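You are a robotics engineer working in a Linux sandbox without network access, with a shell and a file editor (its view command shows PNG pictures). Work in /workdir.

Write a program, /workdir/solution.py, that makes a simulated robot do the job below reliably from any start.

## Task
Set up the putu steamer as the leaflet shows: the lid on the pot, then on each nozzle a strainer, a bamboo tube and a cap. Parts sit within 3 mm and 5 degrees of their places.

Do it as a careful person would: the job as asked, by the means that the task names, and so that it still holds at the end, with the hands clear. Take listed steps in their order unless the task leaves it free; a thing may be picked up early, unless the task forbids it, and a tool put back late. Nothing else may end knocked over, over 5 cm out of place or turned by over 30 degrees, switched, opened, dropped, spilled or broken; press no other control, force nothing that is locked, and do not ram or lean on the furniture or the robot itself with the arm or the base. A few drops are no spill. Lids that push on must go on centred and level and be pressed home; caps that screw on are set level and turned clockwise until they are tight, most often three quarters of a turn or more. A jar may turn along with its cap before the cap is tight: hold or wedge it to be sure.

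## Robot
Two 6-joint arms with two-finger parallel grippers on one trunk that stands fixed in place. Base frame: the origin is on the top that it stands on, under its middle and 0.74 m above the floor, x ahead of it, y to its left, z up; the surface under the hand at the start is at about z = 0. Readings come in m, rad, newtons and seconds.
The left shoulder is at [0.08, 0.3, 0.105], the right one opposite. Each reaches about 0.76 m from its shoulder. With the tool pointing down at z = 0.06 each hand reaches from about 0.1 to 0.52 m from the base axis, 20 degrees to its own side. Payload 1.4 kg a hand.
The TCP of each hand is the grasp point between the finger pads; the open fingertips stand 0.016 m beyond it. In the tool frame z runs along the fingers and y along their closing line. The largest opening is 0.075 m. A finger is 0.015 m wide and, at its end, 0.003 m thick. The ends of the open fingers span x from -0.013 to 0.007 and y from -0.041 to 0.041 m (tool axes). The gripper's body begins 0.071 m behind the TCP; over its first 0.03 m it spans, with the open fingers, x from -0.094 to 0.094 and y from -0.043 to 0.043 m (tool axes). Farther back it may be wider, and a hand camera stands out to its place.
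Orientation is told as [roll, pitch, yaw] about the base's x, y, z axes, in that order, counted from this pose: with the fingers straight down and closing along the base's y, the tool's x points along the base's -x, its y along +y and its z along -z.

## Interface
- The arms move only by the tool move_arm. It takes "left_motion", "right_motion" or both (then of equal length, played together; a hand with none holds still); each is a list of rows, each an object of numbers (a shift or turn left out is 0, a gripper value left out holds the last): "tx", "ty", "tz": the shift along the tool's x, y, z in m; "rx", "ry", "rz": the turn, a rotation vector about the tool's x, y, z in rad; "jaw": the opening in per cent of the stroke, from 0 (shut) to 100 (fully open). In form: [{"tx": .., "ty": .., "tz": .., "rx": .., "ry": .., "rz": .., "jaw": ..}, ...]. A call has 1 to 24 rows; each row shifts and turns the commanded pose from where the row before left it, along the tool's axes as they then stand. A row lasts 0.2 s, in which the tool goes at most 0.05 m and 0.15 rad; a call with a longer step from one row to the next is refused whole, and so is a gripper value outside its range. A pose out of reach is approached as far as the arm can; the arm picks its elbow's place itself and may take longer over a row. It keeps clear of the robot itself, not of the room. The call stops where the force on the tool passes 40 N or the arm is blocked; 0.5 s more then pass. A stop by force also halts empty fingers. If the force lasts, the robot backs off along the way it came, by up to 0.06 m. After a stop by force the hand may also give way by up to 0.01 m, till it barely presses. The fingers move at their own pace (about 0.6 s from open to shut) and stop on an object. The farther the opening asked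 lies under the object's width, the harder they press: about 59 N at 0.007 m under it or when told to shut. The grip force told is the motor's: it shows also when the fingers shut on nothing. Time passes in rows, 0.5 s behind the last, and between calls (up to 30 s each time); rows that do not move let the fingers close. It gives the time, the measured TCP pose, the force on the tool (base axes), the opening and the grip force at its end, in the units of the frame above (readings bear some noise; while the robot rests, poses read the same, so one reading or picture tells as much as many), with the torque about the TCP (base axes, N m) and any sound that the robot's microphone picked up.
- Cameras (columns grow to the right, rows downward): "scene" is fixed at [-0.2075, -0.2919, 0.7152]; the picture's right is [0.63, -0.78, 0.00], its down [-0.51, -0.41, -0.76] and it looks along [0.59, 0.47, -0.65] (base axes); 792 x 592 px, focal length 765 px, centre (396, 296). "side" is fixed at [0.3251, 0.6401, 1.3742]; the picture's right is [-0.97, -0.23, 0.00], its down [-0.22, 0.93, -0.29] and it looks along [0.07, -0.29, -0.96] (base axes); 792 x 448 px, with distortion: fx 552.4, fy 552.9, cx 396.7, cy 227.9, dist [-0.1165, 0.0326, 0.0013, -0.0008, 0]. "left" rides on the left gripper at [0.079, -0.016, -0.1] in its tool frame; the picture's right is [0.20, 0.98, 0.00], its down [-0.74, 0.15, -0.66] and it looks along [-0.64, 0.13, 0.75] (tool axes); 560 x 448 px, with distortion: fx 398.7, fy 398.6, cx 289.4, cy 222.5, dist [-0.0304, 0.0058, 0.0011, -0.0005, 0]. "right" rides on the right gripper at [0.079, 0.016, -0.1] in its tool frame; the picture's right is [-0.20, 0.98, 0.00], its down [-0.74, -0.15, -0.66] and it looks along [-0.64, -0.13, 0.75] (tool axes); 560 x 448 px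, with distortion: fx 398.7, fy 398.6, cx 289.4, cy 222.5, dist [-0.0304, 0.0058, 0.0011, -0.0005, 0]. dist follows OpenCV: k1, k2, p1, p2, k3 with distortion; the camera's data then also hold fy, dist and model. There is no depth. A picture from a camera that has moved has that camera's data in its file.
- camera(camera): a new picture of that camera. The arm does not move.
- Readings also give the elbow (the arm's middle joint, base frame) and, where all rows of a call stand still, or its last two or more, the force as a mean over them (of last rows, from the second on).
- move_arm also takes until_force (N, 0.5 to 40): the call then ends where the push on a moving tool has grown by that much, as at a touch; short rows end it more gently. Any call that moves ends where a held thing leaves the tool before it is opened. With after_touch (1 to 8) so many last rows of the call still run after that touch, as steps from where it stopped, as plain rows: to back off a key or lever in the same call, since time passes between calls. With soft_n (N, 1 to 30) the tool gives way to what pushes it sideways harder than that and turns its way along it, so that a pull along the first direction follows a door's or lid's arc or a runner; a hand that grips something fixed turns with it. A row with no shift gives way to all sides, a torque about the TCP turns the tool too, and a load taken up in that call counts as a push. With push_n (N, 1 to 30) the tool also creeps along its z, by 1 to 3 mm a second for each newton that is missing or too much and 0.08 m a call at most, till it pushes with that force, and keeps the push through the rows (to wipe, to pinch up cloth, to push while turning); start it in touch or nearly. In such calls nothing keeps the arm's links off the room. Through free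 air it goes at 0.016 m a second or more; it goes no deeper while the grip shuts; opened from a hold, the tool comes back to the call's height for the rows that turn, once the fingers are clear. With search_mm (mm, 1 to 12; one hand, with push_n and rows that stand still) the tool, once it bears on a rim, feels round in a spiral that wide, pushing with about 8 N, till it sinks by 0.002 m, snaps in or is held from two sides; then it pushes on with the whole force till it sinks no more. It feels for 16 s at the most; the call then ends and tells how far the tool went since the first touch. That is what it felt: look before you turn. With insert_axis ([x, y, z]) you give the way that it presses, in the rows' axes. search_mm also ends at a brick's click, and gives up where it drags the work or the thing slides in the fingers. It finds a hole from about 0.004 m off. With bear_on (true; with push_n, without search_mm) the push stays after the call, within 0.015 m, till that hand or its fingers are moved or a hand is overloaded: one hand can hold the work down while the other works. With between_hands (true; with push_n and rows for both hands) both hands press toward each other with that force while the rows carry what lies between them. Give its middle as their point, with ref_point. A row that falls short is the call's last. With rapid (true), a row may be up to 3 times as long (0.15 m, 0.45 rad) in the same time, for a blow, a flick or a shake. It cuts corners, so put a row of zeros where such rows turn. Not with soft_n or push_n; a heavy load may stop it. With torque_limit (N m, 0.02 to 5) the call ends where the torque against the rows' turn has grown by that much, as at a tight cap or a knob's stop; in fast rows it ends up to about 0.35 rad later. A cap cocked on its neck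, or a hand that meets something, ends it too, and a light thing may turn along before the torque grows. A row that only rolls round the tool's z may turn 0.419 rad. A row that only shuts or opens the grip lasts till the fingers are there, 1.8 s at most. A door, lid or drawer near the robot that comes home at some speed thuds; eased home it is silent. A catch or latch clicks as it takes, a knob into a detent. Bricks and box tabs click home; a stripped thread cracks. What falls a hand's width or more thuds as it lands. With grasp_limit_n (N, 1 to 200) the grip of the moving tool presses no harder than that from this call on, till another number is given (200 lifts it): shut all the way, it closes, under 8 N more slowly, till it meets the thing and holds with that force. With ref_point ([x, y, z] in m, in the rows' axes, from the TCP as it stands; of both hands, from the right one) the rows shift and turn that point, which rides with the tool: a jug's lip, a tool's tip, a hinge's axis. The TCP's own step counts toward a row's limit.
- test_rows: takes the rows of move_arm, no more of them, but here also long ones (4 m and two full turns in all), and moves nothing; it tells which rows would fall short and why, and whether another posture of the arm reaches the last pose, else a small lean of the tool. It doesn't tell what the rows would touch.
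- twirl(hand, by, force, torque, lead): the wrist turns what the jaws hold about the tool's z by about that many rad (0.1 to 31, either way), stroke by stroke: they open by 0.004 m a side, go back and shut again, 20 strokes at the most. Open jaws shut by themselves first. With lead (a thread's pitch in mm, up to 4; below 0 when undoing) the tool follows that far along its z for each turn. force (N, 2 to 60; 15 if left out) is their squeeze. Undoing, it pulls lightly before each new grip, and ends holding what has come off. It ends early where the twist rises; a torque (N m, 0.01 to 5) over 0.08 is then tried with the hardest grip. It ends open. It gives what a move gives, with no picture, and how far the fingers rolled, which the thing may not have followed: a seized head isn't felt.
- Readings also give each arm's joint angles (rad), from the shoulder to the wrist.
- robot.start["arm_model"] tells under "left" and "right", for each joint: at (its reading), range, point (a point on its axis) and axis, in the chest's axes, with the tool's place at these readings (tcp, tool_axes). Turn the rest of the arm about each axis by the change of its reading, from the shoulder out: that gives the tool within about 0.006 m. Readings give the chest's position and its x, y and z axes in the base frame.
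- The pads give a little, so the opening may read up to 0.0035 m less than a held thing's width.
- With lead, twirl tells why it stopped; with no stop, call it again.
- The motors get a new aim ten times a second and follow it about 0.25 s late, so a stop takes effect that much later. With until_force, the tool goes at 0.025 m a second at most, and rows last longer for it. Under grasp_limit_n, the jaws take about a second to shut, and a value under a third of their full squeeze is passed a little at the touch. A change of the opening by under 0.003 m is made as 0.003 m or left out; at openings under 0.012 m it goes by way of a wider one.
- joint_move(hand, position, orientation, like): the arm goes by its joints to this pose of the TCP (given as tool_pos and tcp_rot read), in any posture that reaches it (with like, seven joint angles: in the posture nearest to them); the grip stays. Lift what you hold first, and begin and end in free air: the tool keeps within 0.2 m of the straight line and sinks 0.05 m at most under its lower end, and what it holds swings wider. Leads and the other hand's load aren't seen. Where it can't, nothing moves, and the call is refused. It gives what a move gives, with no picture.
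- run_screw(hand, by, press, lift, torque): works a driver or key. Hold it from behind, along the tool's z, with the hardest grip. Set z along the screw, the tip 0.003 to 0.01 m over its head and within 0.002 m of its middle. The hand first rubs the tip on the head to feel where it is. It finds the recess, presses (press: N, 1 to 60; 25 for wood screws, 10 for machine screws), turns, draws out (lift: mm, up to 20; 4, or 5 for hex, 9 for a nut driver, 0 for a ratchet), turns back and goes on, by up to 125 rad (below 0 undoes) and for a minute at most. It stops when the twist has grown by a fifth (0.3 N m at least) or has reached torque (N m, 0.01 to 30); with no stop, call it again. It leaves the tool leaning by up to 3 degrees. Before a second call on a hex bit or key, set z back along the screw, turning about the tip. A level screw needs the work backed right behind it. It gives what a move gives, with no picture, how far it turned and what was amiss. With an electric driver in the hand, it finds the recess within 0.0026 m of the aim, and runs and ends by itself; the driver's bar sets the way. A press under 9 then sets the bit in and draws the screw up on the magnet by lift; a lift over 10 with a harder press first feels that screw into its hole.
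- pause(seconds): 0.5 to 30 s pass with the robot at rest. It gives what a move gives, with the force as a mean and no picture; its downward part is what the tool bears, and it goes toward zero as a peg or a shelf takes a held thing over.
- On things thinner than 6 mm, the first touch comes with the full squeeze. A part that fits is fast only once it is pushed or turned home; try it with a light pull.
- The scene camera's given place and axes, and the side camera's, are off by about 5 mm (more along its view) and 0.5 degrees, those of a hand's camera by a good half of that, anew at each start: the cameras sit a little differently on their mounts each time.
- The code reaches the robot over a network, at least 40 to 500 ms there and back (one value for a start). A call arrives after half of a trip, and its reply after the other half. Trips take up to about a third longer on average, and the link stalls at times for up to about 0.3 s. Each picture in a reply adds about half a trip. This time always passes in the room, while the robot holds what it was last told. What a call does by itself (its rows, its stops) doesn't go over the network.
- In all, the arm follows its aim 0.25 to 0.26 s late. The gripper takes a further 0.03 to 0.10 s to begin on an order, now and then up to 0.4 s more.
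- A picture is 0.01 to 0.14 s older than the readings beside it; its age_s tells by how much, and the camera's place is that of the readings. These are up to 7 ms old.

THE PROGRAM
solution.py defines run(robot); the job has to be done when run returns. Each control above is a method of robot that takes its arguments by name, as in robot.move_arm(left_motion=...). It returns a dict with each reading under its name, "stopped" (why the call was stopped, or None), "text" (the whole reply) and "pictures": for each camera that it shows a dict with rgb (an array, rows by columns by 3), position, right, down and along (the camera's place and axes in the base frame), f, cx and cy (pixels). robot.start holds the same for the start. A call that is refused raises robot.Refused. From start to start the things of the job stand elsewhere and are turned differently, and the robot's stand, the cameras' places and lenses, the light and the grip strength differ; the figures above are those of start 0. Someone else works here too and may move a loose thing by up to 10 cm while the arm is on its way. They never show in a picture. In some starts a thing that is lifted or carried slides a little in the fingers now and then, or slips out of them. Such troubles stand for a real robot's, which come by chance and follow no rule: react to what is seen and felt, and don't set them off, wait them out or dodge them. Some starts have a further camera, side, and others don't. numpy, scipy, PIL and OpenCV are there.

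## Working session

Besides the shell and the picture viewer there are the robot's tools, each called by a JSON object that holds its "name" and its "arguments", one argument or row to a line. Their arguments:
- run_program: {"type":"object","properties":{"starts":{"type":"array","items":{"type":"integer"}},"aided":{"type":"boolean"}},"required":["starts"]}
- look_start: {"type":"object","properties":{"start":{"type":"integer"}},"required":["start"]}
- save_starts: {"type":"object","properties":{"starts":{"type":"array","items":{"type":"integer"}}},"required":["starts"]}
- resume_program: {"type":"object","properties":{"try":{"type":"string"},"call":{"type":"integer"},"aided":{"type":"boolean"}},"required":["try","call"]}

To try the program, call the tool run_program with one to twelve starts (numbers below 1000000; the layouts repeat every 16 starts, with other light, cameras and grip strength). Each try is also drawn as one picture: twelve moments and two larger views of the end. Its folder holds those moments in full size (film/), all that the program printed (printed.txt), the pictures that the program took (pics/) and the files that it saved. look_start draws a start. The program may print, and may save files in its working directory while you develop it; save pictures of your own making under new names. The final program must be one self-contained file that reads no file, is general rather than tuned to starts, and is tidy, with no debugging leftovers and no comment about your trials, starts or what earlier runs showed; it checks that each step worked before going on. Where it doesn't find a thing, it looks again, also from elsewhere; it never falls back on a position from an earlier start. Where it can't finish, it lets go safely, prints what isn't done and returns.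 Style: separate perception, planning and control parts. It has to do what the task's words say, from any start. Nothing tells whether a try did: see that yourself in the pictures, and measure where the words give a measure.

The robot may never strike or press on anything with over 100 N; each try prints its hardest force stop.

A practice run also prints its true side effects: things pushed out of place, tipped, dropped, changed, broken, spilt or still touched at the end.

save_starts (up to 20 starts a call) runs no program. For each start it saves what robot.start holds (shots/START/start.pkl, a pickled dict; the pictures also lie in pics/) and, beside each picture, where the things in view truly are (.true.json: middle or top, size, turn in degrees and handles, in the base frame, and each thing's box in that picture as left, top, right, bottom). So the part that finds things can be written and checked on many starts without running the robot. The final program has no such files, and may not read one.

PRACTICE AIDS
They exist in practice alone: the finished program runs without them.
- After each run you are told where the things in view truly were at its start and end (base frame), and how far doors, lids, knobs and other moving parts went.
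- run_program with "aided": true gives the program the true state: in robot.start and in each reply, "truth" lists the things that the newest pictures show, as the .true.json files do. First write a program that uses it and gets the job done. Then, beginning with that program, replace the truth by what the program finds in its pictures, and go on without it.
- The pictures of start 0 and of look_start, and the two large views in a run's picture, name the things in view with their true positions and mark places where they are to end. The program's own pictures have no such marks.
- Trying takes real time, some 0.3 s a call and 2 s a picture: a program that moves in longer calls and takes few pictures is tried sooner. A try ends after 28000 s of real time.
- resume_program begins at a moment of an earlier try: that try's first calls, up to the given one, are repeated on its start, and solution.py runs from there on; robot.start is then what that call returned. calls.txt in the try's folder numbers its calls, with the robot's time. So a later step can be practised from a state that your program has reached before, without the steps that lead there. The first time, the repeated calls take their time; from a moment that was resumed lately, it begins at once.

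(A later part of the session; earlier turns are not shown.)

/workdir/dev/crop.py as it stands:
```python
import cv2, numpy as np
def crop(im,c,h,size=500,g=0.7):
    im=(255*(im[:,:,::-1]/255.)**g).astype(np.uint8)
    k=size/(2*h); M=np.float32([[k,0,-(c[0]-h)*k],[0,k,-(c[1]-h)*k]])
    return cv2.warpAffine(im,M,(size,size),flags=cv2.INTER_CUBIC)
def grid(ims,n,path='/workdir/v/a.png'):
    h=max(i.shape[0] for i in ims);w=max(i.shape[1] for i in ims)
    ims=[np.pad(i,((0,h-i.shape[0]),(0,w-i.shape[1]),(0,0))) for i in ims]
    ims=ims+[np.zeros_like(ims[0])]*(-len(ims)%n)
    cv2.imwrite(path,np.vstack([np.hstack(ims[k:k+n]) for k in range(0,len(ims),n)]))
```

```bash
cd /workdir; f=runs/019_start104/log.txt; n=$(grep -n INJECTED $f | head -1 | cut -d: -f1); tail -n +$n $f | grep -vE "^  #[0-9]+ (scene|side)" | sed -E 's/(lid|tub|cap|pot):[A-Z]*[0-9.x]+(\[[^]]*\])?(t[0-9]+)? ?//g; s/ err\[[^]]*\]//' | cut -c1-150 | awk '/^take strainer\[0.3/{p=1} p' | head -130
```

```text
take strainer[0.348 0.417 -0.000] (cpu 60)
    c186 370s l m12 at[349.3 414.3 67.4] t-0 F[0 1 0] gap56.4 
  #85 left c187 0.7s str:MISSED0.90s19x71 str:MISSED0.90s19x67 NEW:str[0.35 0.42 0.00]L90[-7 -1 0]t83 DEL:str[0.35 0.42 -0.00]
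TROUBLE the strainer isn't where it was
recover (cpu 61)
    c188 374s l m10 at[349.0 413.7 117.9] t-0 F[-0 -0 -0] gap56.4 
  #86 left c189 0.1s str:0.70[-7 -1 0]t83
fill strainer (cpu 62)
take strainer[0.347 0.418 0.000] (cpu 63)
    c194 378s l m1 at[349.7 413.6 118.2] t-0 F[0 -0 -2] gap56.4 
    c195 382s l m14 at[337.1 436.1 75.0] t-44 F[0 -1 0] gap56.4 
  #91 left c196 0.2s str:0.67[-7 -1 0]t83
    c197 384s l m4 at[337.0 436.2 73.5] t-45 F[-0 -1 1] gap56.4 
    c198 388s l m9 at[344.8 421.9 30.0] t-44 F[1 0 0] gap56.4 
  #92 left c199 0.1s str:0.56x20[-7 -1 0]t83
    c200 390s l m4 at[345.4 421.9 27.9] t-44 F[-0 0 -0] gap56.4 
    c201 392s l m1 at[345.9 421.1 27.8] t-45 F[2 2 1] gap31.1 
    c202 394s l m7 at[346.6 420.2 51.6] t-45 F[0 1 -0] gap31.1 
  #93 left c203 0.2s str*:0.63x31[-7 -2 4]t83
lay strainer[0.348 0.417 0.026] spot[0.35 0.42 0.00]L0 (cpu 63)
    c204 400s l m19 at[360.8 415.7 68.4] t-33 F[0 1 -1] gap31.1 
    c205 404s l m19 at[378.8 416.0 87.2] t6 F[0 2 0] gap31.1 
    c206 409s l m19 at[394.9 415.5 107.5] t51 F[-0 0 -0] gap31.1 
    c207 414s l m19 at[345.6 417.0 34.1] t51 F[0 1 0] gap31.1 
  #94 left c208 0.2s str:1.00[-5 -1 -1] str*:0.84x32[-16 -2 1]t179
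    c209 416s l m5 at[350.5 418.4 25.2] t50 F[0 -0 1] gap31.1 
    c210 418s l m4 at[349.5 418.3 22.6] t50 F[1 -1 -0] gap31.1 
    c211 420s l m6 at[349.3 419.1 17.2] t50 F[0 0 0] gap31.1 
    c212 421s l m1 at[350.1 419.1 17.6] t50 F[0 0 -0] gap44.2 
    c213 424s l m9 at[327.9 421.9 58.8] t50 F[-0 0 -1] gap44.2 
  #95 left c214 0.4s str:0.66 NEW:str[0.36 0.41 0.00]
fill strainer (cpu 65)
take strainer[0.365 0.415 0.001] (cpu 67)
    c219 434s l m21 at[360.8 410.6 51.3] t10 F[-2 1 1] gap56.1 
  #100 left c220 0.2s str:0.91
TROUBLE the planned grip on the strainer doesn't fit any more
recover (cpu 68)
    c221 437s l m10 at[358.1 407.9 102.4] t10 F[-1 -0 -1] gap56.1 
  #101 left c222 0.2s str:0.89
fill strainer (cpu 68)
take strainer[0.365 0.414 0.000] (cpu 70)
    c227 443s l m1 at[358.0 408.2 102.5] t10 F[0 1 -0] gap56.1 
    c228 448s l m19 at[337.2 416.9 64.5] t49 F[1 1 2] gap56.1 
  #106 left c229 0.2s str:0.63 str:0.91
    c230 450s l m4 at[335.9 417.4 64.3] t50 F[0 0 -1] gap56.1 
    c231 453s l m9 at[357.4 416.7 22.9] t50 F[-0 -0 2] gap56.1 
  #107 left c232 0.1s str:0.67
    c233 456s l m4 at[357.8 415.0 20.1] t50 F[1 0 0] gap56.1 
    c234 457s l m4 at[355.8 414.8 16.7] t50 F[1 -0 1] gap56.1 
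    c235 459s l m1 at[355.2 415.1 15.8] t50 F[-0 -0 -0] gap30.6 
    c236 462s l m7 at[355.7 414.3 37.6] t51 F[0 0 -0] gap30.6 
  #108 left c237 0.1s str*:0.71[-8 -2 -2]t180
lay strainer[0.363 0.413 0.020] spot[0.45 0.42 0.00]L88 (cpu 71)
    c238 467s l m18 at[373.8 405.4 47.0] t35 F[-0 -0 -0] gap30.6 
    c239 471s l m18 at[398.6 403.0 61.0] t3 F[0 -1 -1] gap30.6 
    c240 476s l m18 at[419.8 407.5 55.3] t-27 F[-1 0 -1] gap30.6 
    c241 480s l m18 at[442.9 422.9 40.1] t-39 F[-1 -2 -1] gap30.6 
  #109 left c242 0.2s str*:0.78[-5 -0 2]t90
    c243 482s l m5 at[443.5 424.1 31.3] t-39 F[-1 -1 -0] gap30.6 
    c244 484s l m4 at[443.1 424.0 29.2] t-39 F[0 0 -0] gap30.6 
    c245 486s l m6 at[443.0 423.8 25.1] t-39 F[0 -0 1] gap30.6 
    c246 487s l m1 at[442.3 423.8 23.4] t-40 F[-1 -0 1] gap43.7 
    c247 490s l m9 at[433.9 436.3 64.0] t-40 F[0 1 0] gap43.7 
  #110 left c248 0.5s NEW:str[0.45 0.42 0.00]L90[-8 3 0]t83
fill strainer (cpu 73)
take strainer[0.447 0.418 0.000] (cpu 73)
    c253 495s l m4 at[438.0 435.3 70.2] t-40 F[0 -1 -1] gap55.7 
  #115 left c254 0.2s str:0.70[-7 0 0]t83
    c255 498s l m4 at[437.7 434.5 71.0] t-40 F[-0 0 0] gap55.7 
    c256 501s l m9 at[446.8 420.3 32.4] t-40 F[0 -0 1] gap55.7 
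  #116 left c257 0.8s str:MISSED0.63x75 str:MISSED0.60x52 NEW:str[0.45 0.42 0.00]L90[-5 -0 0]t83 DEL:str[0.45 0.42 0.00]
TROUBLE the strainer isn't where it was
recover (cpu 74)
    c258 505s l m10 at[437.6 435.2 83.0] t-40 F[-0 0 -1] gap55.7 
  #117 left c259 0.1s str:0.80x34[-6 0 0]t83
fill strainer (cpu 75)
turning_plan strainer[0.448 0.417 -0.000] (cpu 78)
take strainer[0.448 0.417 -0.000] (cpu 81)
    c264 517s l m10 at[445.6 419.5 66.3] t-10 F[1 0 -0] gap55.7 
  #122 left c265 0.7s str:MISSED0.87s19x62 str:MISSED0.87s19x60 NEW:str[0.45 0.42 -0.00]L90[-6 -0 -0]t83 DEL:str[0.45 0.42 -0.00]
TROUBLE the strainer isn't where it was
recover (cpu 82)
    c266 520s l m9 at[444.4 424.2 117.7] t-10 F[-0 1 0] gap55.7 
  #123 left c267 0.2s str:0.60x18[-7 2 -0]t83
fill strainer (cpu 83)
turning_plan strainer[0.447 0.419 -0.000] (cpu 84)
TROUBLE no strainer can be reached
recover (cpu 85)
TROUBLE a pose is out of the left arm's reach
  #128 left c272 0.1s str:0.64[-7 1 -0]t83
fill strainer (cpu 85)
take strainer[0.447 0.419 -0.000] (cpu 86)
    c277 532s l m10 at[437.8 434.9 73.8] t-40 F[0 0 1] gap55.7 
  #133 left c278 0.2s str:0.63x23[-7 1 -0]t83
    c279 534s l m4 at[438.5 433.5 73.5] t-39 F[-0 -1 -1] gap55.7 
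    c280 537s l m9 at[445.4 422.7 31.8] t-40 F[-0 0 2] gap55.7 
  #134 left c281 0.2s str:0.57[-7 1 -0]t83
    c282 539s l m4 at[446.0 421.2 28.4] t-40 F[-0 -0 0] gap55.7 
    c283 541s l m4 at[446.6 420.0 27.4] t-40 F[-0 0 0] gap55.7 
    c284 543s l m1 at[447.6 419.2 26.1] t-40 F[1 0 0] gap31.1 
    c285 545s l m7 at[448.0 418.4 46.7] t-40 F[-0 0 -1] gap31.1 
  #135 left c286 0.3s str*:MISSED0.79x49[-5 -1 11]t83 str*:0.72[-5 -1 11]t83
lay strainer[0.450 0.417 0.031] spot[0.35 0.42 0.00]L0 (cpu 87)
TROUBLE the strainer can't be put down there as it lies in the fingers
recover (cpu 87)
    c287 548s l m6 at[448.0 418.2 56.9] t-40 F[-0 1 -1] gap31.1 
set_down strainer[0.451 0.416 0.042] (cpu 87)
lay strainer[0.451 0.416 0.042] spot[0.45 0.42 -0.00]L96 (cpu 88)
    c288 551s l m5 at[446.3 419.3 39.9] t-40 F[0 -1 1] gap31.1 
  #136 left c289 0.2s str*:0.72[-4 1 11]t83
    c290 553s l m5 at[445.2 418.2 29.8] t-40 F[0 0 -1] gap31.1 
    c291 555s l m4 at[443.2 418.6 25.8] t-40 F[1 -1 -1] gap31.1 
    c292 557s l m6 at[444.0 418.9 25.5] t-40 F[1 0 2] gap31.1 
    c293 558s l m1 at[443.8 419.4 23.7] t-41 F[-0 -0 1] gap44.2 
    c294 561s l m9 at[436.3 433.0 63.7] t-41 F[0 -1 -2] gap44.2 
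  #137 left c295 0.5s NEW:str[0.44 0.42 0.00]L90[-8 3 0]t83
fill strainer (cpu 90)
take strainer[0.445 0.417 0.000] (cpu 91)
    c300 567s l m5 at[434.3 436.0 72.0] t-45 F[-1 -1 0] gap56.1 
  #142 left c301 0.2s str:0.74[-7 1 0]t83
    c302 569s l m4 at[434.2 434.8 70.5] t-45 F[0 -0 -2] gap56.1 
    c303 572s l m9 at[442.6 420.9 30.6] t-44 F[0 -0 -0] gap56.1 
  #143 left c304 0.2s str:0.70x22[-7 1 0]t83
    c305 575s l m4 at[444.0 419.7 26.8] t-45 F[0 1 1] gap56.1 
    c306 577s l m1 at[444.4 420.0 26.9] t-45 F[-1 -1 0] gap29.9 
    c307 579s l m7 at[445.1 419.3 48.4] t-45 F[-1 -1 -1] gap29.9 
  #144 left c308 0.1s str*:0.73x20[-5 -0 2]t83
lay strainer[0.449 0.416 0.022] spot[0.35 0.42 0.00]L0 (cpu 92)
    c309 584s l m19 at[410.7 399.2 71.0] t-32 F[2 1 -0] gap29.9 
    c310 589s l m19 at[374.9 388.8 71.8] t3 F[0 1 0] gap29.9 
```

```bash
cd /workdir/dev; cat vl.py; cat lib.py; python vl.py 420 4 019.104:85:strainer 019.104:86:strainer 019.104:91:strainer 019.104:92:strainer 019.104:93:strainer 019.104:94:strainer 019.104:100:strainer 019.104:122:strainer
```

```text
# view looks: vl.py size cols run:n[:part] ...
from lib import *
def replay(run,n):
    d=loadlook(run,n); w=d['world']; pic=Picture(d['data']); arm=w.arms.get(d['name'])
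    if arm: arm.note(pic.reported@inverse(arm.mount))
    return d,w,View(w,d['name'],pic,d['palettes'][d['name']])
if __name__=='__main__':
  ims=[]; size=int(sys.argv[1])
  for a in sys.argv[3:]:
    run,n,*p=a.split(':'); d,w,v=replay(run+'' if '_' in run else run,n); items=[]; txt=a+' '
    for th in sorted(w.things,key=lambda t:PARTS.index(t.part)):
        v.last=None; r=v.follow(th)
        if v.last is not None and (not p or p[0]=='all' or th.part.name.startswith(p[0])): items.append((th.part,v.last.frame)); txt+=f'{th.part.name[:3]}:{r[0]}{v.last.support:.2f} '
    if p and p[0] not in('all','none') and items: items=[min(items,key=lambda i:np.linalg.norm(i[1][:3,3]))]
    im=overlay(v.picture,items,size,full=not p or p[0] in('all','none'),text=txt)
    ims.append(im[::-1,::-1].copy() if 0 else im)
  grid(ims,int(sys.argv[2]))
import glob, pickle, os, sys, time
for f in sorted(glob.glob('/workdir/dev/src/*.py')): exec(compile(open(f).read(),f,'exec'))
from crop import crop, grid
from base import fk, ik, IDX
np.set_printoptions(precision=4,suppress=True,linewidth=170)
def loadlog(run): return pickle.load(open(f'/workdir/runs/{run}/log.pkl','rb'))
def overlay(pic,items,size=400,full=False,text=''):
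    U=[pic.project(carry(fr,np.vstack([m.outline(inverse(fr)[:3,3],np.linalg.norm(fr[:3,3])/pic.focal[0]*4)[0],m.spots]))) for m,fr in items]
    U=np.vstack(U) if U else np.zeros((0,2)); U=U[pic.contains(U,0)]
    if full or not len(U): c=np.array([pic.width,pic.height])/2; h=pic.width/2
    else: c=(U.min(0)+U.max(0))/2; h=(U.max(0)-U.min(0)).max()/2+8
    im=crop(pic.rgb,c,h,size)
    for u in (U-c+h)*size/(2*h): cv2.circle(im,tuple(int(round(x*16)) for x in u),14,(0,0,255),-1,cv2.LINE_AA,4)
    cv2.putText(im,text,(3,14),0,.45,(255,255,255),1,cv2.LINE_AA); return im
class _U(pickle.Unpickler):
    def persistent_load(s,n): return globals()[n]
def loadlook(run,n):
    d='/workdir/runs/'+run.replace('.','_start')
    d=_U(open(f'{d}/looks/{int(n):03d}.pkl','rb')).load()
    for th in d['world'].things:
        if not hasattr(th,'attitude'): th.attitude=np.eye(4)
    for a in d['world'].arms.values():
        if not hasattr(a,'parked'): a.parked=REST
    for k,p in d['palettes'].items():
        if not hasattr(p,'samples'): p.samples=np.tile(p.table,(100,1))
    return d
```

View /workdir/v/a.png

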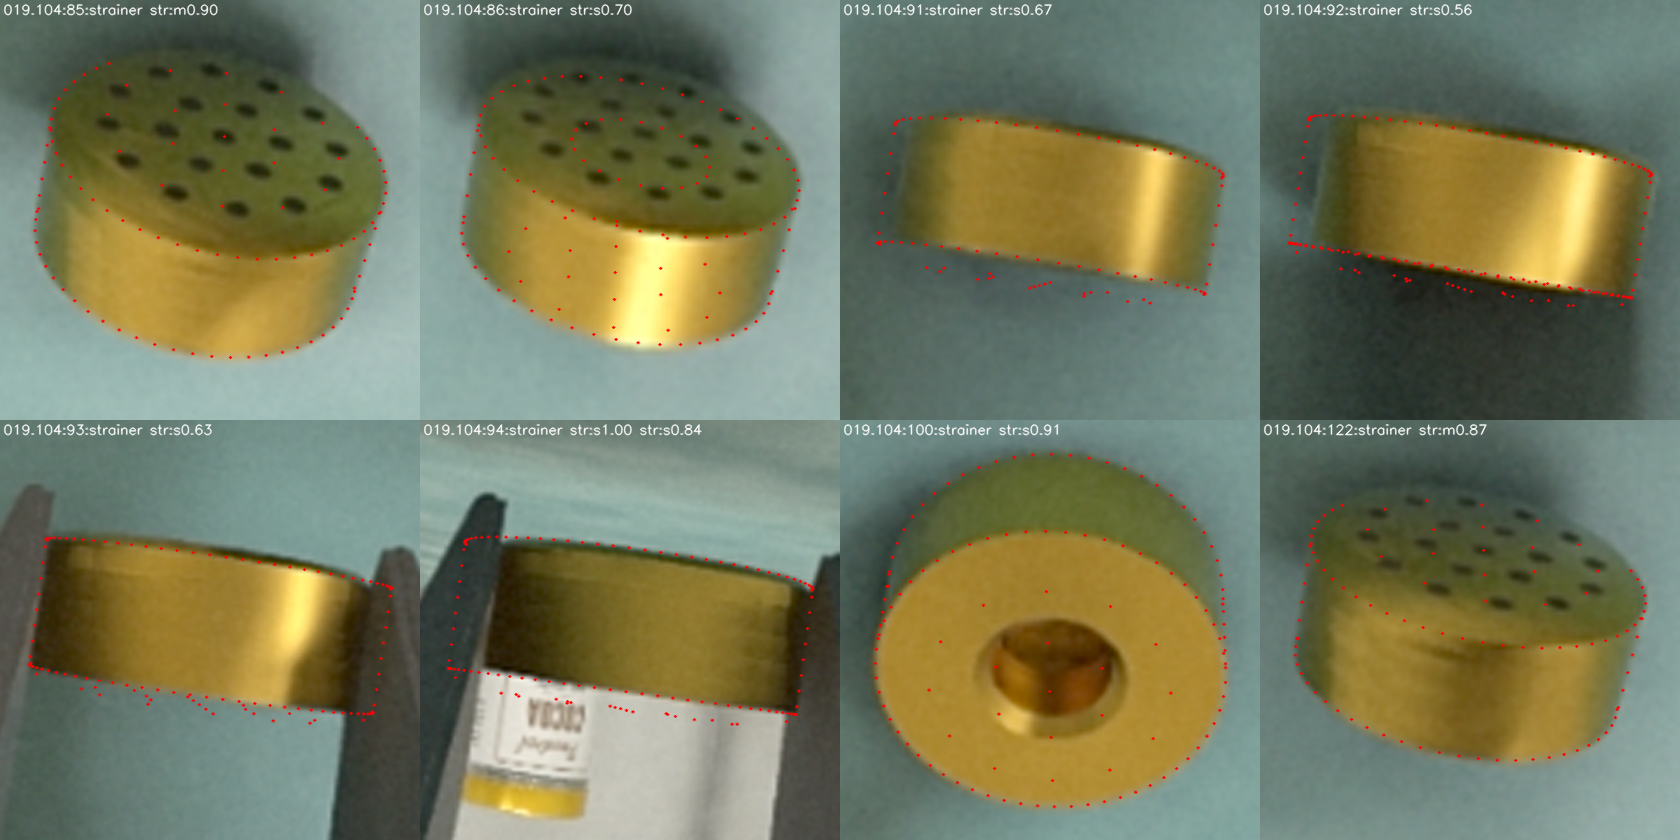

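```bash
cd /workdir; for s in 100 107 109 105; do echo == $s; f=runs/019_start$s/log.txt; grep -E "INJECTED|NEW:|^TROUBLE|^take|^lay|^rake" $f | awk '/INJECTED/{p=1} p' | sed -E 's/ (lid|tub|cap|pot|str):[0-9.xs]+(\[[^]]*\])?(t[0-9]+)?//g' | cut -c1-150 | grep -v "^take \(tube\)" | uniq | head -$([ $s = 107 ] && echo 26 || echo 20); done; grep -ho "str\*\?:[^ ]* [^ ]* [^ ]*\]t[789][0-9]" runs/01[3-9]*/log.txt | grep -o "t[789][0-9]$" | sort | uniq -c
```

```text
== 100
INJECTED DROP strainer
TROUBLE the held thing left the tool (test)
  #46 scene c80 1.1s NEW:str[0.43 0.20 0.00][-11 3 -0] NEW:str[0.52 0.16 0.00]L90[-16 2 9] DEL:str[0.53 0.16 0.00]
  #48 left c84 0.7s NEW:str[0.43 0.20 0.00][-5 5 -0] DEL:str[0.43 0.20 0.00]
  #49 left c86 0.7s cap:HIDDEN0.80 NEW:str[0.53 0.16 0.00][-4 5 -0] DEL:str[0.52 0.16 0.00]
take strainer[0.431 0.474 -0.000] (cpu 41)
take strainer[0.531 0.159 0.000] (cpu 46)
rake strainer[0.433 0.202 0.000] (cpu 59)
  #74 left c148 0.8s NEW:str[0.41 0.17 0.00][-5 5 -0]
take strainer[0.408 0.175 0.000] (cpu 67)
take cap[0.244 -0.006 -0.000] (cpu 91)
INJECTED DROP cap
TROUBLE the held thing left the tool (test)
  #119 scene c266 0.8s NEW:cap[0.62 0.18 -0.00]L134[-4 7 -0]t134
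take cap[0.264 0.093 -0.001] (cpu 100)
take cap[0.339 0.051 -0.000] (cpu 104)
TROUBLE no cap can be reached
== 107
INJECTED DROP strainer
TROUBLE the held thing left the tool (test)
  #50 side c96 0.8s NEW:str[0.45 0.40 0.00][1 -1 -0]t180
  #51 left c99 0.5s str:HIDDEN0.89s10 NEW:str[0.45 0.40 0.00]L180[3 2 -0]t180 DEL:str[0.45 0.40 0.00]
take strainer[0.484 0.426 -0.000] (cpu 40)
take strainer[0.141 0.200 0.000] (cpu 44)
take strainer[0.449 0.399 -0.000] (cpu 49)
lay strainer[0.443 0.395 0.020] spot[0.35 0.38 0.00]L88 (cpu 50)
  #76 left c173 0.4s NEW:str[0.35 0.39 0.00]L90[2 4 0]t83
take strainer[0.352 0.389 0.000] (cpu 53)
lay strainer[0.353 0.387 0.025] spot[0.35 0.38 0.00]L0 (cpu 54)
  #85 left c199 0.4s NEW:str[0.35 0.39 0.00][1 2 -0]t180
take strainer[0.351 0.393 0.000] (cpu 57)
TROUBLE the planned grip on the strainer doesn't fit any more
take strainer[0.352 0.392 0.000] (cpu 60)
lay strainer[0.349 0.390 0.019] spot[0.35 0.38 0.00]L88 (cpu 60)
  #106 left c241 2.1s tub:GONE0.03 NEW:tub[0.35 0.27 -0.00][4 0 -0] NEW:str[0.35 0.38 -0.00]L90[3 2 -0]t83 DEL:tub[0.28 0.29 -0.00]
take strainer[0.348 0.385 0.000] (cpu 72)
  #111 left c250 1.0s str:MISSED0.89s19x68 str:MISSED0.88s19x60 NEW:str[0.35 0.39 -0.00]L90[3 6 -0]t83 DEL:str[0.35 0.38 0.00]
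TROUBLE the strainer isn't where it was
TROUBLE no strainer can be reached
take strainer[0.349 0.388 -0.000] (cpu 77)
lay strainer[0.352 0.383 0.022] spot[0.35 0.38 0.00]L0 (cpu 78)
  #126 left c285 0.7s NEW:str[0.35 0.39 0.00]
take strainer[0.348 0.385 0.001] (cpu 82)
TROUBLE the planned grip on the strainer doesn't fit any more
== 109
INJECTED DROP strainer
TROUBLE the held thing left the tool (test)
  #38 side c74 0.8s NEW:str[0.41 0.32 0.00]L90[3 4 0]t90
  #39 left c77 0.7s NEW:str[0.41 0.31 0.00]L90[7 1 0]t90 DEL:str[0.41 0.32 0.00]
take strainer[0.524 0.584 -0.000] (cpu 33)
take strainer[0.376 0.373 0.000] (cpu 38)
TROUBLE no strainer can be reached
TROUBLE a pose is out of the left arm's reach
TROUBLE no strainer can be reached
TROUBLE a pose is out of the left arm's reach
TROUBLE no strainer can be reached
TROUBLE a pose is out of the left arm's reach
TROUBLE no strainer can be reached
TROUBLE a pose is out of the left arm's reach
TROUBLE no strainer can be reached
TROUBLE a pose is out of the left arm's reach
TROUBLE no strainer can be reached
TROUBLE a pose is out of the left arm's reach
TROUBLE no strainer can be reached
TROUBLE a pose is out of the left arm's reach
== 105
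INJECTED DROP strainer
TROUBLE the held thing left the tool (test)
  #48 left c109 0.7s NEW:str[0.46 0.54 0.00][10 -7 -0]
take strainer[0.462 0.543 0.000] (cpu 41)
  #56 left c127 1.1s cap:GONE0.09 str*:0.83s19[8 -5 1] NEW:cap[0.49 0.35 -0.00][9 -6 -0] DEL:cap[0.47 0.40 0.00]
take strainer[0.390 0.374 0.000] (cpu 46)
take strainer[0.632 0.567 -0.000] (cpu 57)
lay strainer[0.631 0.565 0.020] spot[0.42 0.42 0.00]L0 (cpu 58)
  #75 left c180 0.4s NEW:str[0.42 0.42 0.00][8 -4 -0]
take strainer[0.417 0.416 0.000] (cpu 61)
TROUBLE stopped in row 14 (left hand): the held thing left the tool; the commanded pose is now the measured one
  #102 left c247 1.0s tub:HIDDEN0.86 tub:HIDDEN0.14 NEW:tub[0.53 0.07 -0.00]L90[14 -5 -0]t90 DEL:tub[0.29 0.18 0.08]
lay tube[0.526 0.075 0.014] spot[0.35 0.06 0.00]L180 (cpu 79)
  #122 side c296 0.7s NEW:tub[0.36 0.06 0.00][21 -10 0]t180
  #123 left c299 1.9s NEW:tub[0.35 0.07 -0.00][11 -3 -0]t180 DEL:tub[0.36 0.06 0.00]
take cap[0.206 0.058 -0.001] (cpu 95)
INJECTED DROP cap
TROUBLE the held thing left the tool (test)
  #141 left c347 0.9s lid:HIDDEN0.91 NEW:cap[0.24 0.03 -0.00][9 -3 -0]
take cap[0.242 0.030 -0.000] (cpu 104)
      2 t82
     85 t83
      2 t87
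      1 t88
      2 t89
     26 t90
      4 t91
```

View /workdir/runs/019_start100/film/11_637s.png

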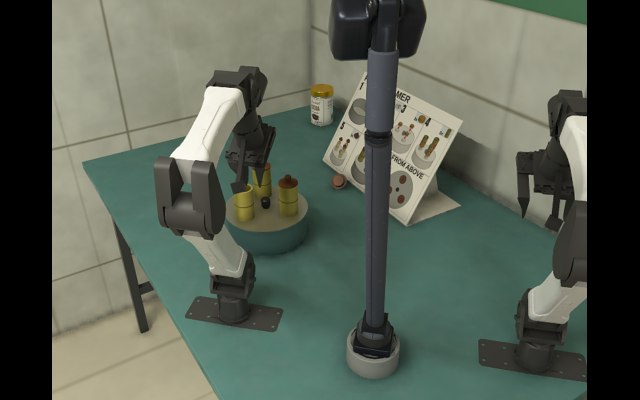

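```bash
cd /workdir/dev; grep -nE "^  #[0-9]+ left.*tub" ../runs/019_start105/log.txt | sed -E 's/ (lid|cap|pot|str):[A-Z0-9.xs]+(\[[^]]*\])?(t[0-9]+)?//g' | cut -c1-140 | tail -32 | head -24
```

```text
325:  #107 left c254 0.2s tub:0.80[10 -5 1]
328:  #108 left c257 0.2s tub:0.74[10 -5 1]
333:  #109 left c262 0.3s tub*:0.69[10 -5 1]t1
337:  #110 left c265 0.2s tub:HIDDEN0.86 tub*:0.70[10 -2 0]t1
340:  #111 left c267 0.4s tub:HIDDEN0.83 tub*:0.69[10 -3 1]
343:  #112 left c269 0.4s tub:HIDDEN0.82 tub*:0.70[10 -4 1]
348:  #113 left c272 0.5s tub:0.86[9 -3 0] tub:0.79[11 -3 0] tub:HIDDEN0.88
355:  #116 left c276 0.2s tub:0.78[10 -3 -0]t90
358:  #117 left c279 0.2s tub:0.91x18[10 -3 -0]t90
363:  #118 left c284 0.1s tub*:0.91[10 -3 1]t90
369:  #119 left c289 0.2s tub*:0.98[10 -5 0]t180
379:  #123 left c299 1.9s NEW:tub[0.35 0.07 -0.00][11 -3 -0]t180 DEL:tub[0.36 0.06 0.00]
386:  #126 left c304 0.1s tub:0.74[11 -4 0]t180
389:  #127 left c307 0.2s tub:0.70[11 -4 0]t180
396:  #128 left c314 0.4s tub*:0.70[10 -4 1]t179
400:  #129 left c317 0.4s tub:0.83[11 -3 1] tub*:0.67[9 -3 1]t180
403:  #130 left c319 0.5s tub:0.84[10 -3 0] tub*:0.67[9 -2 0]t180
406:  #131 left c321 0.5s tub:0.79x29[9 -2 -0] tub:0.86[10 -2 1] tub*:0.67[9 -3 1]t180
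411:  #132 left c324 0.4s tub:0.78[9 -2 0] tub:0.86[10 -2 0] tub:0.71[9 -3 0]t180
462:  #149 left c365 0.3s tub:0.82[9 -2 0] cap*:0.85[9 -2 1]
467:  #150 left c369 0.3s tub:0.83[9 -2 0] cap*:0.85[9 -2 0]
470:  #151 left c371 0.3s tub:0.80[8 -2 -0] cap*:0.87[9 -2 0]
475:  #152 left c374 0.5s tub:HIDDEN1.00
495:  #158 left c390 0.3s tub:0.80[10 -3 0] cap*:0.84[10 -2 1]
```

```bash
cd /workdir/dev; python vl.py 460 3 019.105:107:tube 019.105:108:tube 019.105:116:tube 019.105:126:tube 019.105:127:tube 019.105:117:tube
```

```text
(no output)
```

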